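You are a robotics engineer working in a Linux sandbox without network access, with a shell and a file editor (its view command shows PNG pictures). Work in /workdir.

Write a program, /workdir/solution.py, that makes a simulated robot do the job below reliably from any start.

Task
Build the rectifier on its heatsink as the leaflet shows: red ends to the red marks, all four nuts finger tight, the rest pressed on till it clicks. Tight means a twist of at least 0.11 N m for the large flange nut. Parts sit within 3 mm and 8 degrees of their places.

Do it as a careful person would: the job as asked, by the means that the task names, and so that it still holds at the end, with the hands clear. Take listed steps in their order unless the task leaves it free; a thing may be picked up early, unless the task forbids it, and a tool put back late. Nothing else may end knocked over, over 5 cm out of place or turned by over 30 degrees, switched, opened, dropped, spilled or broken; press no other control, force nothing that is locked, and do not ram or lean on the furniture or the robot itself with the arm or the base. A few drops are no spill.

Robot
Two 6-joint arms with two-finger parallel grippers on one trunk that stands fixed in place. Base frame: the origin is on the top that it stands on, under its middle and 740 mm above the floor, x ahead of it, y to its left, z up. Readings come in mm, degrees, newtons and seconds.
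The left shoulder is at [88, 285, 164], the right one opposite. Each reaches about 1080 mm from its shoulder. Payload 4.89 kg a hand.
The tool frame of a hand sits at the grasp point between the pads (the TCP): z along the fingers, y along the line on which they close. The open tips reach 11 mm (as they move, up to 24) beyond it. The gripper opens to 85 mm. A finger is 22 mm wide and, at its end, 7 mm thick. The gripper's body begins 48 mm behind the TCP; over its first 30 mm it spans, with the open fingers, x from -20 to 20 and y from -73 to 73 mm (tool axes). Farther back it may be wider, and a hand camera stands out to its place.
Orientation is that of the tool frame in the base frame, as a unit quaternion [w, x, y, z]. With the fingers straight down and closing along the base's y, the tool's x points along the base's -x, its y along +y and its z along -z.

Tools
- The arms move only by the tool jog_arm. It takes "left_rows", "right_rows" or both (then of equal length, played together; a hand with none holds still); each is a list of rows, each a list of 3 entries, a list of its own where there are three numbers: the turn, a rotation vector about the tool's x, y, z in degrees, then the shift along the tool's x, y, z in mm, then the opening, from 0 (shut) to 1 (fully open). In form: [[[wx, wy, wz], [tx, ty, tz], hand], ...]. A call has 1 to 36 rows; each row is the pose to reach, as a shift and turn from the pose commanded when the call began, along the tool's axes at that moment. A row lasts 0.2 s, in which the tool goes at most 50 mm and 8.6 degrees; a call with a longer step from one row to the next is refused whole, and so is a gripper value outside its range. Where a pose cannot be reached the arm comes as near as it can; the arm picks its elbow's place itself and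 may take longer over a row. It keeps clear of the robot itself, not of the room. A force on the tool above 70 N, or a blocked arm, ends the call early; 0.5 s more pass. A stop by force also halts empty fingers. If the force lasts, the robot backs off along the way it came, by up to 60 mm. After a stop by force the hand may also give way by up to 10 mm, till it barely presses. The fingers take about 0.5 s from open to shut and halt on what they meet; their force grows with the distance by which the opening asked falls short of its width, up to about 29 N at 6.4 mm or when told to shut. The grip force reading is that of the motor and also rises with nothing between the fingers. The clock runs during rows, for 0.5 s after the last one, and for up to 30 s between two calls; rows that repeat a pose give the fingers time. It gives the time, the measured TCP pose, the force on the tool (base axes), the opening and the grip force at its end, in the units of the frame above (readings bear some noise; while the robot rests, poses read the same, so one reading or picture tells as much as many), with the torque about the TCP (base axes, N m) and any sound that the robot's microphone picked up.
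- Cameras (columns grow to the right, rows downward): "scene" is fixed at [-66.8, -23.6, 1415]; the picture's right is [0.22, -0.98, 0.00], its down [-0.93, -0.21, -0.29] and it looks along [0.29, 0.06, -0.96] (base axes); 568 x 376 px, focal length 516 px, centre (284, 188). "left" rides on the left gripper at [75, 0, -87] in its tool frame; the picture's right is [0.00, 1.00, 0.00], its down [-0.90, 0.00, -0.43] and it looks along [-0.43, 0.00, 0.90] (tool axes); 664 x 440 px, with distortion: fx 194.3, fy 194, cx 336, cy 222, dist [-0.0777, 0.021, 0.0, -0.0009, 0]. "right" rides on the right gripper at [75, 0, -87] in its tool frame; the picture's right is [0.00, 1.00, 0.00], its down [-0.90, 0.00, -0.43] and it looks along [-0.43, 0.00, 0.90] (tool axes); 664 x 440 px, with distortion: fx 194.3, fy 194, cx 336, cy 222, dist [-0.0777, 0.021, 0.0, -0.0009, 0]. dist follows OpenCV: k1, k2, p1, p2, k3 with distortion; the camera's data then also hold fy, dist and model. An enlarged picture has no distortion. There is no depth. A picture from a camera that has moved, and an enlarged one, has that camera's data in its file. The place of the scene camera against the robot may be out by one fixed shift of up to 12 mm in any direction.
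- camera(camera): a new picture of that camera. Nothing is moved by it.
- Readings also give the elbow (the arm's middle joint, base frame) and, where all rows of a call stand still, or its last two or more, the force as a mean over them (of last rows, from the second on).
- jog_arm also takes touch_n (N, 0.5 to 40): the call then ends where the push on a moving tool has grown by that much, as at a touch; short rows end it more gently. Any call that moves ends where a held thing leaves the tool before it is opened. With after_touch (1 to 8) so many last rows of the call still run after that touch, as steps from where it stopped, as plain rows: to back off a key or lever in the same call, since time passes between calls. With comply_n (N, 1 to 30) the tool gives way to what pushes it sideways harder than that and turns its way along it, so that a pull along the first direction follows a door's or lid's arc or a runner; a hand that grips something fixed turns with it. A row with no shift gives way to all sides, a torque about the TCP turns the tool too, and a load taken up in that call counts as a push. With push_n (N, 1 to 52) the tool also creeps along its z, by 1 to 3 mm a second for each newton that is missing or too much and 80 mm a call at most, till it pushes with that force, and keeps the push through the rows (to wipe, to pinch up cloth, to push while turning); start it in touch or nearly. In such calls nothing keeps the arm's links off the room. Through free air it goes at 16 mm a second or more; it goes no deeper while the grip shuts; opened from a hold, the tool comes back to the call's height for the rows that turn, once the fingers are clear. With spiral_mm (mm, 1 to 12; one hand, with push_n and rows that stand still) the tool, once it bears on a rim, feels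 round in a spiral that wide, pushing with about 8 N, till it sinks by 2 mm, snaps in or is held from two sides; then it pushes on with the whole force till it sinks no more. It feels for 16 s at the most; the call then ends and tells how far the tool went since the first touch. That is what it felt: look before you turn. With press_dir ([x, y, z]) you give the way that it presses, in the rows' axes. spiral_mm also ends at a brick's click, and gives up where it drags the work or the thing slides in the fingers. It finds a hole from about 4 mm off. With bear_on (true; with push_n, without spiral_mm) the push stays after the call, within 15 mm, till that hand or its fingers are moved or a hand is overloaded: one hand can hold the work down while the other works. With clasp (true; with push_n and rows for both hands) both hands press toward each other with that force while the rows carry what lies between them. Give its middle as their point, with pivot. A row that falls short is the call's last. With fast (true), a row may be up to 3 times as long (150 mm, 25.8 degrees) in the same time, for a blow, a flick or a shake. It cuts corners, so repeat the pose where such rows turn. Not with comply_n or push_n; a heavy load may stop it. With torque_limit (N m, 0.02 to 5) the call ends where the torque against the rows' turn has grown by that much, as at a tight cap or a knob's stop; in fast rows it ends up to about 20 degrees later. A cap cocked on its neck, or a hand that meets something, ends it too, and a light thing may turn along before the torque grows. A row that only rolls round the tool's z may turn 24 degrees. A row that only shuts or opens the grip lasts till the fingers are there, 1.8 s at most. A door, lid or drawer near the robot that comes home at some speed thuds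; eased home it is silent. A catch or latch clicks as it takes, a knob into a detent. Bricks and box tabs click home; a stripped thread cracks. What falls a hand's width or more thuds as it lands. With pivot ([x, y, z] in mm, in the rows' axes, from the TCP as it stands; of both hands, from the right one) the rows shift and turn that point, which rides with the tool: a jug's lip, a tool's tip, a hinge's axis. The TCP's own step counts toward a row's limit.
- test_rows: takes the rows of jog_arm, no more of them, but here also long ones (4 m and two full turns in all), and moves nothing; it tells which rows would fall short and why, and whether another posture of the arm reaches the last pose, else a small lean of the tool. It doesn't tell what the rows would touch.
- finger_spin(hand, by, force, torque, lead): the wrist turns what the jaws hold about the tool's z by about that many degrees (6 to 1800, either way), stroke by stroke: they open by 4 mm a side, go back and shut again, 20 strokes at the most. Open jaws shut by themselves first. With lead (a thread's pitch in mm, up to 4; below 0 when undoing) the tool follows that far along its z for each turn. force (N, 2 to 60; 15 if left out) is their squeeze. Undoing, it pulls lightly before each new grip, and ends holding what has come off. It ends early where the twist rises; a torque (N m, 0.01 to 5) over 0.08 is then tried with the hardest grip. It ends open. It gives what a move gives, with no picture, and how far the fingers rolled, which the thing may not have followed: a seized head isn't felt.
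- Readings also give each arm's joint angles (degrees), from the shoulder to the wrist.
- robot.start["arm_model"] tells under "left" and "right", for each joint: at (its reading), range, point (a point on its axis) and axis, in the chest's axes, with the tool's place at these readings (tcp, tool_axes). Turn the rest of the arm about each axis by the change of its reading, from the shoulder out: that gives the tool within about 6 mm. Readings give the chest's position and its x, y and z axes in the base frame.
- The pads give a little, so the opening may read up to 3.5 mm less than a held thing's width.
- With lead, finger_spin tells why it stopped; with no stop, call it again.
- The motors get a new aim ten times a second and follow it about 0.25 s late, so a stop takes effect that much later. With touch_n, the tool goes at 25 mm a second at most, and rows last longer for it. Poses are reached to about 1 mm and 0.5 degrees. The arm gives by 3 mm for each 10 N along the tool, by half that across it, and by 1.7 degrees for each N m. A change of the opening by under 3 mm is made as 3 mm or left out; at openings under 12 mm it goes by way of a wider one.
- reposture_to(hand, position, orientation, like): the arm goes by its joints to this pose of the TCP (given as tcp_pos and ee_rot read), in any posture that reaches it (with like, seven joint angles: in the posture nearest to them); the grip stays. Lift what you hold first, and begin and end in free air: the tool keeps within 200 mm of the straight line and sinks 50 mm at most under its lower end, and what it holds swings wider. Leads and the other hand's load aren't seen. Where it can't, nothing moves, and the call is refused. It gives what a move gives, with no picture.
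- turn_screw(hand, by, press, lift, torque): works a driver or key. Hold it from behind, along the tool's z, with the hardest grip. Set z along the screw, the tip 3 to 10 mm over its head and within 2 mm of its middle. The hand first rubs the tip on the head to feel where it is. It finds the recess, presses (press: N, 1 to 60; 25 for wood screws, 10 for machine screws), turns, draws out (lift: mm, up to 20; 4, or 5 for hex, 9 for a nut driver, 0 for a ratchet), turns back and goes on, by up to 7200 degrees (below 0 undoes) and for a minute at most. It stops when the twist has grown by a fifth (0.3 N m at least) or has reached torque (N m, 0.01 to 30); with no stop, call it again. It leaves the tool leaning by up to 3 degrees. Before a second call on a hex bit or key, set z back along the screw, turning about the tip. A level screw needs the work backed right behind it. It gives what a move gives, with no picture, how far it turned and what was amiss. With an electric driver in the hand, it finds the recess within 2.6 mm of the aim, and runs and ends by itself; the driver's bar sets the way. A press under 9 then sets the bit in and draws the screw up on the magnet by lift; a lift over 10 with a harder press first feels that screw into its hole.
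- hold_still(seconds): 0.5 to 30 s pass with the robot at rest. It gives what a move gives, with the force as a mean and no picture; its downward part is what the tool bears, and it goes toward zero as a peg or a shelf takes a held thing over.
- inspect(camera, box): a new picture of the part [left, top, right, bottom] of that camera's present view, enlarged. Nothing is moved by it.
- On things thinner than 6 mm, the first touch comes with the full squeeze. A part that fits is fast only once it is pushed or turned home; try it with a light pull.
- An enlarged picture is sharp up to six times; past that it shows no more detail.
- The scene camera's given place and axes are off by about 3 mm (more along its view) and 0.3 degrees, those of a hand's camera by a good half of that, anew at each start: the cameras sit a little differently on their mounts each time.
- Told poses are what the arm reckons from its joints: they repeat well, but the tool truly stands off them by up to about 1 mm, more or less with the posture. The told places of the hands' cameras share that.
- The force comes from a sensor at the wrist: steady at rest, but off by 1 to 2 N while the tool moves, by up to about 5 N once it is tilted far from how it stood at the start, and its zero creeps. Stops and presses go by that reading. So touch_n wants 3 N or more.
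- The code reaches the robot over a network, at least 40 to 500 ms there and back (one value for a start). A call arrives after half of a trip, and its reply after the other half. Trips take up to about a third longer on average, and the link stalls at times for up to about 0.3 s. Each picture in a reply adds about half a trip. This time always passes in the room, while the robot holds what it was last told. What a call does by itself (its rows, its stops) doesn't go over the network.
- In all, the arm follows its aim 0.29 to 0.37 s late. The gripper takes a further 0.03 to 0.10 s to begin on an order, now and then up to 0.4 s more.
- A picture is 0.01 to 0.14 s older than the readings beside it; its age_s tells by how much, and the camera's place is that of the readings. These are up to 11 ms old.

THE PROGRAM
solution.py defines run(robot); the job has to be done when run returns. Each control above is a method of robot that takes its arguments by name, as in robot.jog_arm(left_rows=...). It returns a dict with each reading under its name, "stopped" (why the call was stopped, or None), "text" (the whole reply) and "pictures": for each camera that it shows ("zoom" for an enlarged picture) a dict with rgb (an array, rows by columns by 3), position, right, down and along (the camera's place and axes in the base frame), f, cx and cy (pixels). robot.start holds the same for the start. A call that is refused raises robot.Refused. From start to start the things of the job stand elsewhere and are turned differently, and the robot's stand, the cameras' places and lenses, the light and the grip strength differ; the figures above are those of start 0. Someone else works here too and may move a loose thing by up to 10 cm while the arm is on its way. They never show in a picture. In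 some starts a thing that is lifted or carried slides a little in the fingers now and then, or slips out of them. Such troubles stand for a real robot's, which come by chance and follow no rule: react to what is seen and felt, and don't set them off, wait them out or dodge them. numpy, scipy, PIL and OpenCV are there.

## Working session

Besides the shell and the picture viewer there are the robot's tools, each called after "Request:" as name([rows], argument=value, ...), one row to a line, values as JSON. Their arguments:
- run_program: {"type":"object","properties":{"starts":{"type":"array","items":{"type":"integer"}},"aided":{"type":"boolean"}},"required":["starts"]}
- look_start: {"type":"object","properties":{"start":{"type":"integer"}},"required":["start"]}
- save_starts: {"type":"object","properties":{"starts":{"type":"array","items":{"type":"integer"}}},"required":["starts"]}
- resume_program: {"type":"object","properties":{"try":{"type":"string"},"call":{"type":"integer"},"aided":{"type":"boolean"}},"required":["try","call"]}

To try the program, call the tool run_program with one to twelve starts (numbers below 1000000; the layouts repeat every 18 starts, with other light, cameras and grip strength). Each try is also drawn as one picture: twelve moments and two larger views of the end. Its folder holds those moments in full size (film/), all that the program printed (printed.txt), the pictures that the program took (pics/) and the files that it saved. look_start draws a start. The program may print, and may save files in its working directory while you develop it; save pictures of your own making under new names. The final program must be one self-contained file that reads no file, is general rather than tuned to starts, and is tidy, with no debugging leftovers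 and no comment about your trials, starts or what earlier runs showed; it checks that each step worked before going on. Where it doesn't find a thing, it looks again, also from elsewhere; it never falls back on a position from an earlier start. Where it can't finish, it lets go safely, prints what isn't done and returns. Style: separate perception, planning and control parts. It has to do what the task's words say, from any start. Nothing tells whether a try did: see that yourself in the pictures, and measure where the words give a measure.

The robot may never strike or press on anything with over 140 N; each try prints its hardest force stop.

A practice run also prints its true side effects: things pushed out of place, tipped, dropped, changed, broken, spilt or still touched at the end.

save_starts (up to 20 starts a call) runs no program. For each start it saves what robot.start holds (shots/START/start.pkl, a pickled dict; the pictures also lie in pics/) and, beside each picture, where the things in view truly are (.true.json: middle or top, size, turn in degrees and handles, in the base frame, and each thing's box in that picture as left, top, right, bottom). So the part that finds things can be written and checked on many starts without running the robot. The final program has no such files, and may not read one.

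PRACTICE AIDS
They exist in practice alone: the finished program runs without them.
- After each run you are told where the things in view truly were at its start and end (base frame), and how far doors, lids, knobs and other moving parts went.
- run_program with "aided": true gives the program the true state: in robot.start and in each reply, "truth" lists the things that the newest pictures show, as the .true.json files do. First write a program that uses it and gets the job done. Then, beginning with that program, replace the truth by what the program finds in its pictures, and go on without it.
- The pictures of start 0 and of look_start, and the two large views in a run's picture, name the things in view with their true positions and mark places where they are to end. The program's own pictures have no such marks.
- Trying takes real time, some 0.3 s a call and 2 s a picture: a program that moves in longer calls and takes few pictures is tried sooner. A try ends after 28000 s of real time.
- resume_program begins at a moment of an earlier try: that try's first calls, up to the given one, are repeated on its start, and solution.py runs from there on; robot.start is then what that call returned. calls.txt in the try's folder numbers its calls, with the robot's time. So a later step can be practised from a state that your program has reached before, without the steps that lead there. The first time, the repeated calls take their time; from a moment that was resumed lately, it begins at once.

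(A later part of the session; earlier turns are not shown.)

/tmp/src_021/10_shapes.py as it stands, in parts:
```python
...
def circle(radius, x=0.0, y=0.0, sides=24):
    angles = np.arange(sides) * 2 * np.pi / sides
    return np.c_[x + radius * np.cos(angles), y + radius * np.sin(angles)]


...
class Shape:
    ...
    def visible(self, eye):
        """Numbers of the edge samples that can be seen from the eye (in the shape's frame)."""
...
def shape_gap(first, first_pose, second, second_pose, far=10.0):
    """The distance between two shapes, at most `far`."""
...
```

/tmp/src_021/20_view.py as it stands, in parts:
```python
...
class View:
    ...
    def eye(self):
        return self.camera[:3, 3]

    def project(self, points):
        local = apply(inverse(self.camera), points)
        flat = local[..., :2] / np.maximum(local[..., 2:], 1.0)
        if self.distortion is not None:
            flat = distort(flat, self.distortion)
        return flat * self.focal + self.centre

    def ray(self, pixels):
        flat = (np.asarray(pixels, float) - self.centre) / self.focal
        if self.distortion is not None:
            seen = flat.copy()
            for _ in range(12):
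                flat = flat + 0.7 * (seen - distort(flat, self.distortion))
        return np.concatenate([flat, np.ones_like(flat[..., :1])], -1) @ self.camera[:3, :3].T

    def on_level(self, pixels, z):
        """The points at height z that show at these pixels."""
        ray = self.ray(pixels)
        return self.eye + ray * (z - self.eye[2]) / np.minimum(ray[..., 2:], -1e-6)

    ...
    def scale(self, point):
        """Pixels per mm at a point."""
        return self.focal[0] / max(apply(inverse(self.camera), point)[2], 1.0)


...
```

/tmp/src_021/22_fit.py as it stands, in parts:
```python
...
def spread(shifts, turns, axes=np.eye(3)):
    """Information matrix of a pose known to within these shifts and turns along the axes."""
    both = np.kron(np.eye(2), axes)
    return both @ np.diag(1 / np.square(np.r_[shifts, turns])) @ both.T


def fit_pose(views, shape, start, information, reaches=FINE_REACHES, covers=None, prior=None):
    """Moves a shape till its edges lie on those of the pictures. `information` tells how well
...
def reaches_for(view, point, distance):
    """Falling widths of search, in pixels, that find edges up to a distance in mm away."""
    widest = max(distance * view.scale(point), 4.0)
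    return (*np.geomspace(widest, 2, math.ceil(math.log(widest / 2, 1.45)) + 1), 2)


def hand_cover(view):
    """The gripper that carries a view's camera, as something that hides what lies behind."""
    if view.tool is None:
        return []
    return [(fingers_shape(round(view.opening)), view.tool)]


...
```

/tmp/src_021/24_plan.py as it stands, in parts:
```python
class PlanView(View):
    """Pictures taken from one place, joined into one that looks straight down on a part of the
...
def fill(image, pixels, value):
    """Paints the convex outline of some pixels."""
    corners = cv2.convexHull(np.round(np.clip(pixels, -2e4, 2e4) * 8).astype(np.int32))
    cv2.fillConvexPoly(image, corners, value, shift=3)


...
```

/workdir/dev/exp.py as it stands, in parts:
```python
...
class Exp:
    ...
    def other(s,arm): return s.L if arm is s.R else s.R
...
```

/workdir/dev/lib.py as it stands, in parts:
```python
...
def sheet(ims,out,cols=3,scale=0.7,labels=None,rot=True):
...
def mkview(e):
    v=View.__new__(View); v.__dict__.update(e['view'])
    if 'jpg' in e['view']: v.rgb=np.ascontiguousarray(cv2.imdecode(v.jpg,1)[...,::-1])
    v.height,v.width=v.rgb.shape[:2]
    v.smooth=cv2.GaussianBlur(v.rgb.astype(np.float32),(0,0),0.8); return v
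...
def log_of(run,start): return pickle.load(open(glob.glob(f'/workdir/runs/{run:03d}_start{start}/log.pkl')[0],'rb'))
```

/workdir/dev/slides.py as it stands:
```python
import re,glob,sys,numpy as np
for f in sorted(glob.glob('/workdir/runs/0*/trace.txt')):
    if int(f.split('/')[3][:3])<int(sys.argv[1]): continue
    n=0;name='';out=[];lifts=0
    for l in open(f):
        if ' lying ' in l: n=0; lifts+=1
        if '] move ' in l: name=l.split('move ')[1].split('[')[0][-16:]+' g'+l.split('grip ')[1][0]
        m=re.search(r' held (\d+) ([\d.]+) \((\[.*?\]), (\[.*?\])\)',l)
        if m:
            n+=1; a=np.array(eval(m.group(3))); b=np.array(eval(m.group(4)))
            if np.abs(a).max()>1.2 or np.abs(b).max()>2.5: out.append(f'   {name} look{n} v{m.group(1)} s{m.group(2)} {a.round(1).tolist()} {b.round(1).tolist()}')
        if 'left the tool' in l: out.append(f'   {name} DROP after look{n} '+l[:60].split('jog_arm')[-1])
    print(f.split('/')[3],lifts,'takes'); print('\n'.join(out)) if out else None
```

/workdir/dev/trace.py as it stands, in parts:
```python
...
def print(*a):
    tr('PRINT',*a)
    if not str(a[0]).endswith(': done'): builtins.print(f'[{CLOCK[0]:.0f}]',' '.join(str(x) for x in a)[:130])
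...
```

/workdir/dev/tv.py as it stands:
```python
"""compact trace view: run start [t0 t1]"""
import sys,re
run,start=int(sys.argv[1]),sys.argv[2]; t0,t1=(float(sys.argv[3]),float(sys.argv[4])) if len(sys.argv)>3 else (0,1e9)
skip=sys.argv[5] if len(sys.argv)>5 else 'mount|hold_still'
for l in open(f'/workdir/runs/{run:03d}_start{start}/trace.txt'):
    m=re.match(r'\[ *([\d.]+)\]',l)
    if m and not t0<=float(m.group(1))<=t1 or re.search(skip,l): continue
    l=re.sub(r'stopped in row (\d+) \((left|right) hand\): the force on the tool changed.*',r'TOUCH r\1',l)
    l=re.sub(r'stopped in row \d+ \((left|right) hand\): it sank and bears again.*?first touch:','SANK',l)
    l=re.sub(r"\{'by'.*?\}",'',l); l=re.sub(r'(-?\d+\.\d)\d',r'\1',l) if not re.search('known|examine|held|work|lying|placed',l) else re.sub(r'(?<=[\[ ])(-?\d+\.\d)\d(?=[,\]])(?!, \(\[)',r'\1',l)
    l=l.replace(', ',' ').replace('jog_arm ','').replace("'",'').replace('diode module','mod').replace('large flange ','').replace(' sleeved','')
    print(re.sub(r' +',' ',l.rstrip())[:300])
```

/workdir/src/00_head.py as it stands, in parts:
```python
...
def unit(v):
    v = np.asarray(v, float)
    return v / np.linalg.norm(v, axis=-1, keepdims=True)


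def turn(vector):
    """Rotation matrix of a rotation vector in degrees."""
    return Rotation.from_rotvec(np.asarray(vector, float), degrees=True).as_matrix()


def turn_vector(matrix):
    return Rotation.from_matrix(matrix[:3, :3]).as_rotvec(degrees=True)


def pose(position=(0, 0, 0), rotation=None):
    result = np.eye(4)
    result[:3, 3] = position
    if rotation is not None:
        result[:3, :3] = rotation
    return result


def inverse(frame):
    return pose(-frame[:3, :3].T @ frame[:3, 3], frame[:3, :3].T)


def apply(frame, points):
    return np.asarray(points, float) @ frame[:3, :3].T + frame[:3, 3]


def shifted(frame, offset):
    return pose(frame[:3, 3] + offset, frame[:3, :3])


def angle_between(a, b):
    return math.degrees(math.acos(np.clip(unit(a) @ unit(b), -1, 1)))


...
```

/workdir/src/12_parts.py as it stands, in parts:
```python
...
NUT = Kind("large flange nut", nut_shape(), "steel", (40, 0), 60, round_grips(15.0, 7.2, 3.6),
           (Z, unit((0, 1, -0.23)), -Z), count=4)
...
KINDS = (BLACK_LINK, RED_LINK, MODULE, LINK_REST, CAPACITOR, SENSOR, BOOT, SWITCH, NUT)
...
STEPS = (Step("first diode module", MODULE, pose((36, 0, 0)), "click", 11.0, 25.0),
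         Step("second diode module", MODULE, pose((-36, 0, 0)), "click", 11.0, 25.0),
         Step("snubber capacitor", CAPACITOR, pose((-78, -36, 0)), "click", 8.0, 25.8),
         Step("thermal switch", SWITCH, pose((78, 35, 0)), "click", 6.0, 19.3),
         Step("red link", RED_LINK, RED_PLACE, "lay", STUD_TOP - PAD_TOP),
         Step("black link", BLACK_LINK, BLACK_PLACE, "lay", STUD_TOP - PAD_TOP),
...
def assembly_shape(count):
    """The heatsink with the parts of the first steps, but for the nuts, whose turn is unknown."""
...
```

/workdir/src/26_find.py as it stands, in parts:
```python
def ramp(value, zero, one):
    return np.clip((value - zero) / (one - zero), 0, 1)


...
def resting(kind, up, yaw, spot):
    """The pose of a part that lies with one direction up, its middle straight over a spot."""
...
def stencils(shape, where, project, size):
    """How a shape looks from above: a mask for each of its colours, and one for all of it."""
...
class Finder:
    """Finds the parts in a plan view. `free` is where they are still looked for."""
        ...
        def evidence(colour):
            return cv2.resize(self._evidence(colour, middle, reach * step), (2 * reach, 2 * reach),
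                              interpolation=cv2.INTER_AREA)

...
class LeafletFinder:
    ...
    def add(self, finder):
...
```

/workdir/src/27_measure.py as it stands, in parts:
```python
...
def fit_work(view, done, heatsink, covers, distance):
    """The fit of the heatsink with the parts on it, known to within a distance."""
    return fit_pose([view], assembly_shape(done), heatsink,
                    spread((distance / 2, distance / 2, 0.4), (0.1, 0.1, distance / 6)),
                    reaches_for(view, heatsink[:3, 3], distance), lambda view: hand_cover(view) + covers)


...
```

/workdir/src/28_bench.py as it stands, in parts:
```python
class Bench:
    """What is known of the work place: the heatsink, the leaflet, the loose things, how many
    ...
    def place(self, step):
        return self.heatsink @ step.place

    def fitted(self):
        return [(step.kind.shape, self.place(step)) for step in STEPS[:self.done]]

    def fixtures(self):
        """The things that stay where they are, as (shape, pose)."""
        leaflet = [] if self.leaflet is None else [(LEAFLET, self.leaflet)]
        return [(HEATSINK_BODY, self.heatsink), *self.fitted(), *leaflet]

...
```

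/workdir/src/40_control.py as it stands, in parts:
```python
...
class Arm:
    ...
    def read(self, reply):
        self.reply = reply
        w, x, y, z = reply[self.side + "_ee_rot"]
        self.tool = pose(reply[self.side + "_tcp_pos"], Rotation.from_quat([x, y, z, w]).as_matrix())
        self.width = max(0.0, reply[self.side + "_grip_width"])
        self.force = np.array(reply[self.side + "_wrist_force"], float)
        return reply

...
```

```bash
cd /workdir && cat > /tmp/l.py <<'E'
exec(open('/workdir/dev/lib.py').read())
ims=[];lab=[]
for s in (58,60,61,67):
    L=log_of(24,s); idx=[i for i,e in enumerate(L) if 'stray' in e['tag']]
    print(s,[(i,L[i]['calls'][0][1]['kind'].split()[-1]) for i in idx])
    ims.append(mkview(L[idx[-2]]).rgb); lab.append(s)
print(L[idx[-1]]['truth'][:3])
sheet(ims,'a.png',2,1.0,lab)
E
python3 /tmp/l.py; python3 dev/tv.py 24 60 195 235 | cut -c1-200;  python3 dev/tv.py 24 58 70 90 | cut -c1-200; python3 dev/slides.py 24
```

```text
58 [(36, 'module'), (37, 'module'), (41, 'capacitor'), (42, 'capacitor'), (46, 'switch'), (47, 'switch'), (51, 'nut'), (52, 'nut'), (56, 'nut'), (57, 'nut'), (61, 'boot'), (62, 'boot'), (66, 'sensor'), (67, 'sensor'), (74, 'link'), (75, 'link')]
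60 [(46, 'nut'), (47, 'nut'), (51, 'nut'), (52, 'nut'), (97, 'nut'), (98, 'nut'), (102, 'nut'), (103, 'nut'), (107, 'boot'), (108, 'boot'), (115, 'sensor'), (116, 'sensor'), (120, 'link'), (121, 'link')]
61 [(42, 'capacitor'), (43, 'capacitor'), (50, 'switch'), (51, 'switch'), (55, 'nut'), (56, 'nut'), (60, 'nut'), (61, 'nut'), (65, 'boot'), (66, 'boot'), (70, 'sensor'), (71, 'sensor'), (75, 'link'), (76, 'link')]
67 [(76, 'nut'), (77, 'nut'), (81, 'nut'), (82, 'nut'), (89, 'nut'), (90, 'nut'), (94, 'nut'), (95, 'nut'), (99, 'boot'), (100, 'boot'), (104, 'sensor'), (105, 'sensor')]
[{'name': 'red sleeved link', 'centre': [245.0, -43.0, 93.0], 'size': [140.0, 24.0, 42.0], 'yaw': -90.0, 'tilt': 0, 'foot_top_z': [72.0, 114.0]}, {'name': 'black sleeved link', 'centre': [285.0, -7.0, 93.0], 'size': [140.0, 24.0, 42.0], 'yaw': 90.0, 'tilt': 0, 'foot_top_z': [72.0, 114.0]}, {'name': 'diode module', 'centre': [265.0, -61.0, 64.0], 'size': [34.0, 94.0, 36.0], 'yaw': -90.0, 'tilt': 0, 'foot_top_z': [46.0, 83.0]}]
[ 196.8] lying 49 0.9 ([0.4 -0.1 -0.0] [-0.0 -0.0 0.2])
[ 199.1] #155 l 4 {touch_n: 7.0} [286.0 -302.0 28.2] F [0.8 0.5 0.4] w 30.8
[ 201.3] held 50 0.94 ([-0.0 0.0 -0.1] [-0.0 -0.2 0.0])
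[ 203.3] DROP nut 2 [281.4 -141.8 97.7]
[ 210.4] == attempt nut 3 after call 165
[ 210.4] move nut 3 nut [218.9 -127.0 5.5] left park 0 grip 2 open 31 cost 0.7 lean 0 final
[ 213.6] examine 53 nut [218.9 -127.0 5.5] (0.88 ([1.9 -0.7 -0.0] [-0.0 -0.0 9.9]) up [0.0 -0.0 1.0])
[ 213.6] move nut 3 nut [220.8 -127.8 5.4] left park 0 grip 1 open 31 cost 3.7 lean 0 final
[ 216.5] lying 54 0.91 ([0.3 0.0 0.0] [-0.0 -0.0 -0.2])
[ 219.1] #172 l 4 {touch_n: 7.0} [221.7 -128.4 31.8] F [0.1 0.0 1.2] w 31.5 TOUCH r4
[ 219.1] PRINT nut 3: the fingers met something beside the nut
[ 220.3] == attempt nut 3 after call 173
[ 222.9] plan view 55 left [276.1 -75.9 389.4] 0 [ -7. -535.] [574. 405.] 12
[ 222.9] known nut0.88@221,-128 blac0.80@399,288 red0.88@485,219 rest0.94@410,159 sens0.87@186,-368 boot0.89@487,-209 nut0.92@150,-57 leaflet [522.3 -90.0] unseen 0.2
[ 228.6] plan view 68 left [274.6 -196.5 389.6] 0 [ -47. -635.] [753. 345.] 12
[ 228.6] known nut0.88@221,-128 blac0.80@399,288 rest0.94@410,159 red0.87@485,219 sens0.86@186,-368 boot0.89@487,-208 nut0.91@150,-57 leaflet [522.3 -85.0] unseen 0.1
[ 70.5] lying 30 0.78 ([-0.3 0.4 -0.4] [-0.0 0.0 -0.0])
[ 73.7] #61 r 6 {touch_n: 7.0} [202.8 395.7 27.6] F [-0.1 -0.2 0.7] w 50.4
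[ 76.7] held 31 0.68 ([6.0 0.0 14.2] [0.6 35.8 0.0])
[ 83.2] #65 r 20 {} [312.3 -76.3 152.4] F [0.9 0.9 -1.2] w 34.0 right hand out of reach approached as far as the arm can: row 19 (row 19: the arm would meet the robots body; short by 23.0 mm and 0.0 d
[ 83.2] PRINT second mod: the right arm fell short of its pose
[ 83.2] held 32 0.64 ([-0.2 0.0 -0.2] [0.0 -0.4 -0.0])
024_start58 10 takes
   le diode module  g2 look1 v31 s0.68 [6.1, 0.0, 14.2] [0.6, 35.8, 0.0]
024_start60 13 takes
024_start61 11 takes
   le diode module  g0 look2 v37 s0.71 [0.2, -0.1, 1.9] [-0.0, -0.0, 0.1]
024_start67 13 takes
   le diode module  g0 look2 v27 s0.68 [0.2, 0.0, 1.9] [-0.1, 0.0, 0.0]
   ed sleeved link  g0 DROP after look0  r 2 {} [398.4, 314.1, 103.4] F [-0.2
   ed sleeved link  g0 look2 v63 s0.91 [0.0, 0.0, 4.1] [0.1, 0.3, -0.0]
```

View /workdir/v/a.png

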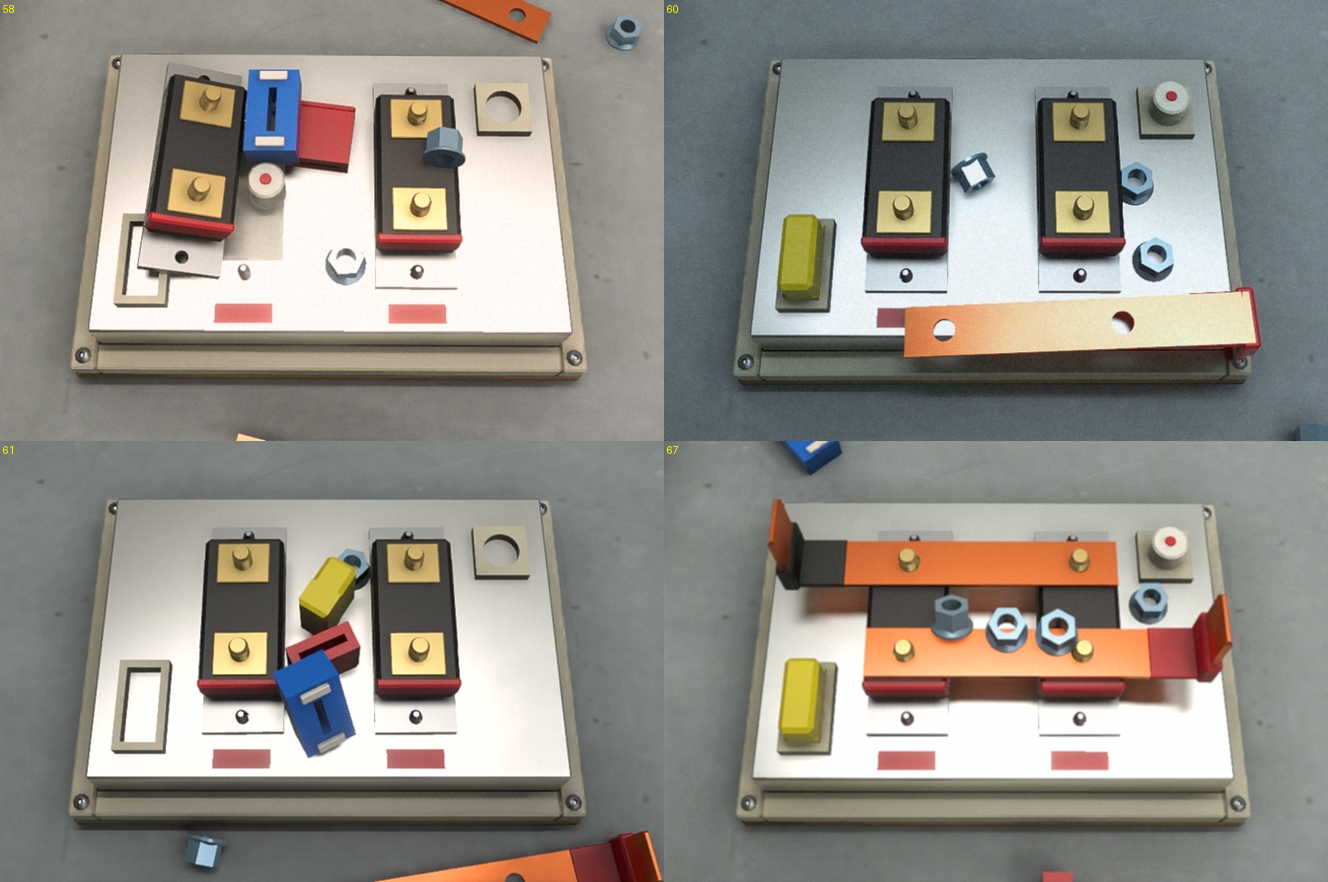

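```bash
cd /workdir && cat > src/27_search.py <<'E'
def edge_field(rgb):
    """For each pixel the direction of its edge, as a vector at twice the angle, up to 1 long."""
    dx, dy = (cv2.Sobel(rgb, -1, k, 1 - k) / 4 for k in (1, 0))
    field = np.dstack([(dy * dy - dx * dx).sum(2), -2 * (dx * dy).sum(2)])
    size = np.linalg.norm(field, axis=2)
    return field * (ramp(np.sqrt(size) / (rgb.mean(2) + 40), 0.03, 0.2) / (size + 1e-6))[..., None]


def drawn_edges(view, shape, where):
    """The pixels of a shape's visible edges, and their directions as in an edge field."""
    index = shape.visible(apply(inverse(where), view.eye))
    points = apply(where, shape.points[index])
    pixels = view.project(points)
    x, y = unit(view.project(points + 0.2 * shape.tangents[index] @ where[:3, :3].T) - pixels).T
    return pixels, np.c_[x * x - y * y, 2 * x * y]


def all_ups(kind):
    """Directions in a part's frame, evenly spread, but for those that its symmetry repeats."""
    for slope in np.radians(np.arange(0, 181, 22.5)):
        count = max(1, round((kind.period or 1) / 25 * math.sin(slope)))
        for angle in np.radians(np.arange(count) * kind.period / count):
            yield np.array([math.sin(slope) * math.cos(angle), math.sin(slope) * math.sin(angle), math.cos(slope)])


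class Search:
    """Looks for a part that may lie in any pose near a spot: leaning on something, or on the work.
    What the work itself shows in the picture does not count for it."""

    def __init__(self, view, kind, spot, reach, bench, spheres):
        self.kind, self.bench, self.height = kind, bench, spot[2]
        shrink = max(1, round(kind.shape.radius ** 0.6 / 3.2))
        middle = view.on_level(view.project(spot), 0.0)[:2]
        growth = view.eye[2] / (view.eye[2] - spot[2])
        half = (reach + kind.shape.radius) * growth + 10
        fine = PlanView([view], middle - half, middle + half, 0.5 * growth)
        self.plan = PlanView([view], middle - half, middle + half, 0.5 * growth * shrink)
        finder, work = Finder(fine, spheres, bench.fixtures()), assembly_shape(bench.done)
        masks, whole = stencils(work, bench.heatsink, fine.project, finder.open.shape)
        explained = ~finder.free & (finder.maps["white"] > 0.5)
        for colour, mask in masks.items():
            explained |= (cv2.dilate(mask.view(np.uint8), np.ones((7, 7), np.uint8)) > 0) & (finder.maps[colour] > 0.3)
        fresh = finder.open.astype(np.uint8)
        for column, row in drawn_edges(fine, work, bench.heatsink)[0].round().astype(int):
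            cv2.circle(fresh, (column, row), 3, 0, -1)
        for shape, where in bench.fitted():
            if shape is NUT.shape:
                fill(fresh, fine.project(apply(where, shape.hull)), 0)

        def small(image):
            return cv2.resize(image.astype(np.float32), self.plan.rgb.shape[1::-1], interpolation=cv2.INTER_AREA)

        field = edge_field(cv2.GaussianBlur(fine.rgb, (0, 0), 0.5 * shrink)) * shrink ** 0
        self.field = cv2.GaussianBlur(small(field * fresh[..., None]), (0, 0), 0.7)
        self.evidence = {colour: small((2 * image - 1) * (finder.open & ~explained))
                         for colour, image in finder.maps.items()}
        self.finder, self.fine = finder, fine

    def guesses(self, count):
        """The poses that explain most of the edges and colours, judged from a coarse picture."""
        shape, plan = self.kind.shape, self.plan
        below = np.r_[plan.eye[:2], self.height]
        size = math.ceil(1.1 * shape.radius * plan.scale(below)) + 2
        centre, colours = plan.project(below), [*{solid.colour for solid in shape.solids} - {None}]
        image = np.dstack([self.field, *(self.evidence[colour] for colour in colours)])
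        spectra = np.fft.rfft2(np.moveaxis(image, 2, 0))
        found = []
        for up in all_ups(self.kind):
            upright = resting(self.kind, up, 0, below)
            upright = shifted(upright, below - apply(upright, shape.middle))
            pixels, directions = drawn_edges(plan, shape, upright)
            pattern = np.zeros((2 * size + 1, 2 * size + 1, image.shape[2]), np.float32)
            column, row = (pixels - centre + size).round().astype(int).T
            pattern[row, column, :2] = directions
            pattern[..., :2] /= len(set(zip(row, column))) ** 0.7
            masks, whole = stencils(shape, upright, lambda p: plan.project(p) - centre + size, pattern.shape[:2])
            for k, colour in enumerate(colours, 2):
                pattern[..., k] = COLOUR_WEIGHT * masks.get(colour, 0) / whole.sum() ** 0.7
            span = (self.kind.period or 1) if abs(up[2]) > 0.99 else 360
            for yaw in np.arange(0, span, min(15, 500 / shape.radius)):
                rotation = cv2.getRotationMatrix2D((size, size), yaw, 1)
                layers = [cv2.warpAffine(pattern[..., k], rotation, pattern.shape[:2]) for k in range(image.shape[2])]
                c, s = math.cos(math.radians(2 * yaw)), math.sin(math.radians(2 * yaw))
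                layers[:2] = c * layers[0] + s * layers[1], c * layers[1] - s * layers[0]
                score = sum(cv2.matchTemplate(image[..., k], layer, cv2.TM_CCORR) for k, layer in enumerate(layers))
                _, gain, _, corner = cv2.minMaxLoc(score)
                found.append((gain, np.add(corner, size), turn(Z * yaw) @ upright[:3, :3]))
        found.sort(key=lambda guess: -guess[0])
        chosen = []
        for gain, pixel, rotation in found:
            near = [other for _, spot, other in chosen if np.linalg.norm(spot - pixel) < 0.5 * size]
            if len(chosen) < count and len(near) < 0.6 * count and all(
                    np.linalg.norm(turn_vector(rotation @ other.T)) > 20 for other in near):
                chosen.append((gain, pixel, rotation))
        return [(gain, self.lowered(pixel, rotation)) for gain, pixel, rotation in chosen]

    def lowered(self, pixel, rotation):
        """The pose of the part along a line of sight at which it meets the bench or the work."""
        shape, sight = self.kind.shape, unit(self.plan.ray(pixel))
        rotation = turn(np.degrees(np.cross(-Z, sight))) @ rotation
        for height in np.arange(130 + shape.radius / 2, 0, -2.0):
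            where = pose(self.plan.on_level(pixel, height) - rotation @ shape.middle, rotation)
            if (apply(where, shape.hull)[:, 2].min() < -1
                    or any(shape_gap(shape, where, other, there, 1.0) < -1.5 for other, there in self.bench.fixtures())):
                break
        return where


COLOUR_WEIGHT = 0.15
E
cat > dev/s1.py <<'E'
exec(open('/workdir/dev/lib.py').read())
K={k.name:k for k in KINDS}
def samples(starts=(58,60,61,67),run=24):
    for s in starts:
        L=log_of(run,s); idx=[i for i,e in enumerate(L) if 'stray' in e['tag']]
        for a,b in zip(idx[::2],idx[1::2]):
            d=L[a]['calls'][0][1]; kind=K[d['kind']]; bench=Bench(d['H']); bench.done=d['done']
            T=[t for t in L[a]['truth'] if t['name']==kind.name and (np.abs(apply(inverse(d['H']),t['centre'])[:2])<(125,95)).all()
               and not any(np.linalg.norm(apply(bench.place(st),kind.shape.middle)-t['centre'])<3 for st in STEPS[:bench.done] if st.kind is kind)]
            if T: yield s,a,kind,bench,[mkview(L[a]),mkview(L[b])],[L[a]['calls'][0][1]['spheres'],L[b]['calls'][0][1]['spheres']],T
def err(kind,where,T):
    h=apply(where,kind.shape.hull); c=apply(where,kind.shape.middle); t=min(T,key=lambda t:np.linalg.norm(c-t['centre']))
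    return np.linalg.norm((c-t['centre'])[:2]),c[2]-t['centre'][2],angle_between(where[:3,2],Z),t['tilt']
if __name__=='__main__':
  for s,a,kind,bench,views,spheres,T in samples():
    t0=time.time(); v=views[0]; bench.heatsink=fit_work(v,bench.done,bench.heatsink,[],4.0).pose
    S=Search(v,kind,apply(bench.heatsink,Z*15),110,bench,spheres[0]); G=S.guesses(12); t1=time.time()
    R=[]
    for gain,where in G:
        f=fit_pose([v],kind.shape,where,spread((5,5,5),(12,12,12)),reaches_for(v,where[:3,3],kind.shape.radius**0.5),lambda v:hand_cover(v)+[(assembly_shape(bench.done),shifted(bench.heatsink,-Z*3))])
        R.append((f.share,gain,*err(kind,f.pose,T)))
    print(s,a,kind.name.split()[-1][:5],f'{t1-t0:.1f}+{time.time()-t1:.1f}s','tilt',T[-1]['tilt'],' '.join(f"[{r[0]:.2f} g{r[1]:.2f} d{r[2]:.0f} z{r[3]:.0f} t{r[4]:.0f}]" for r in sorted(R,reverse=True)[:3]),'| g',' '.join(f"{r[1]:.2f}{'*' if r[2]<8 else ''}" for r in R[::2]))
E
python3 dev/s1.py
```

```text
58 36 modul 6.7+0.6s tilt 18 [0.88 g3.41 d1 z0 t18] [0.83 g3.30 d2 z1 t18] [0.75 g2.89 d8 z-8 t152] | g 3.41* 2.95* 2.89* 2.80* 2.50 2.44
58 46 switc 2.0+0.2s tilt 0 [0.68 g2.21 d2 z-1 t8] [0.65 g1.83 d40 z2 t100] [0.63 g1.66 d93 z-27 t80] | g 2.63* 2.21* 2.11* 2.05* 1.83 1.53
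58 51 nut 2.7+0.2s tilt 94 [0.86 g2.56 d198 z-73 t2] [0.85 g2.18 d198 z-72 t4] [0.84 g2.39 d199 z-74 t2] | g 2.56 2.39 2.26 2.15 1.88* 1.74*
58 56 nut 2.5+0.2s tilt 94 [0.82 g1.89 d1 z-1 t93] [0.81 g1.78 d1 z-0 t93] [0.74 g1.92 d1 z-4 t2] | g 2.14* 1.92* 1.86* 1.78* 1.73* 1.72*
58 61 boot 3.6+0.2s tilt 90 [0.86 g3.39 d2 z1 t89] [0.76 g3.44 d4 z5 t127] [0.68 g3.63 d5 z6 t105] | g 3.77* 3.64* 3.62* 3.44* 2.42 2.27*
58 66 senso 4.4+0.2s tilt 3 [0.82 g3.53 d2 z-5 t4] [0.80 g3.15 d1 z-3 t172] [0.79 g3.39 d1 z-2 t1] | g 3.53* 3.30* 3.15* 3.05* 1.52* 1.48
60 46 nut 2.7+0.2s tilt 0 [0.92 g2.04 d1 z-1 t6] [0.91 g2.11 d1 z-1 t5] [0.89 g2.13 d0 z-1 t5] | g 2.40* 2.13* 2.04* 2.02* 1.98* 1.93
60 51 nut 2.7+0.2s tilt 0 [0.86 g2.52 d0 z-1 t1] [0.84 g2.49 d0 z-1 t1] [0.74 g2.49 d1 z-2 t167] | g 2.59* 2.52* 2.49* 2.48* 2.02* 1.91*
60 97 nut 2.6+0.2s tilt 0 [0.87 g2.54 d1 z-2 t1] [0.86 g2.55 d1 z-2 t1] [0.86 g2.59 d1 z-3 t1] | g 3.07* 2.59* 2.54* 2.49* 2.46* 2.39*
60 102 nut 2.7+0.2s tilt 0 [0.87 g2.71 d1 z-3 t1] [0.86 g2.59 d1 z-2 t0] [0.73 g2.56 d2 z-5 t175] | g 3.09* 2.69* 2.57* 2.56* 2.53* 2.42*
60 120 link 7.1+0.6s tilt 174 [0.64 g1.73 d8 z42 t13] [0.54 g1.93 d9 z25 t79] [0.51 g1.92 d5 z12 t169] | g 1.93 1.92* 1.82 1.78* 1.77 1.73*
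61 42 capac 3.3+0.3s tilt 90 [0.83 g1.73 d114 z-25 t16] [0.78 g1.74 d113 z-13 t29] [0.72 g1.99 d114 z-26 t161] | g 3.08* 2.67* 2.59* 2.58* 1.99 1.74
61 55 nut 2.6+0.2s tilt 0 [0.60 g1.52 d87 z11 t102] [0.59 g1.21 d80 z9 t102] [0.59 g1.17 d127 z-23 t99] | g 1.52 1.29 1.21 1.17 1.08 1.05
61 60 nut 2.5+0.2s tilt 0 [0.80 g2.18 d2 z1 t97] [0.76 g2.65 d1 z-1 t96] [0.61 g1.90 d2 z0 t86] | g 2.65* 2.00* 1.91* 1.89* 1.46* 1.24
61 65 boot 3.3+0.2s tilt 180 [0.97 g3.38 d5 z-3 t164] [0.85 g3.24 d3 z11 t145] [0.81 g3.55 d2 z4 t175] | g 3.66* 3.49* 3.24* 2.96* 2.49 2.02
61 70 senso 4.5+0.4s tilt 0 [0.93 g2.35 d1 z-2 t1] [0.85 g2.66 d7 z-13 t13] [0.83 g2.22 d5 z-8 t14] | g 2.66* 2.31* 2.22* 2.11* 1.59 1.32
67 76 nut 3.0+0.2s tilt 0 [0.96 g1.84 d2 z-5 t7] [0.79 g1.88 d1 z-3 t1] [0.73 g1.86 d2 z-5 t178] | g 1.88* 1.84* 1.82* 1.78* 1.54 1.37*
67 81 nut 2.9+0.2s tilt 0 [0.95 g1.85 d2 z-5 t7] [0.85 g2.19 d1 z0 t34] [0.85 g2.08 d1 z1 t36] | g 2.19* 2.00* 1.90* 1.88* 1.83* 1.82*
67 89 nut 2.9+0.2s tilt 0 [0.85 g2.19 d1 z-1 t34] [0.85 g3.18 d1 z-3 t0] [0.84 g2.04 d1 z-1 t36] | g 3.18* 2.55* 2.51* 2.49* 2.19* 1.86*
67 94 nut 2.8+0.2s tilt 0 [0.94 g2.39 d2 z-7 t6] [0.89 g3.11 d1 z-3 t0] [0.85 g2.12 d1 z-0 t36] | g 3.11* 2.52* 2.50* 2.46* 2.39* 2.12*
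```

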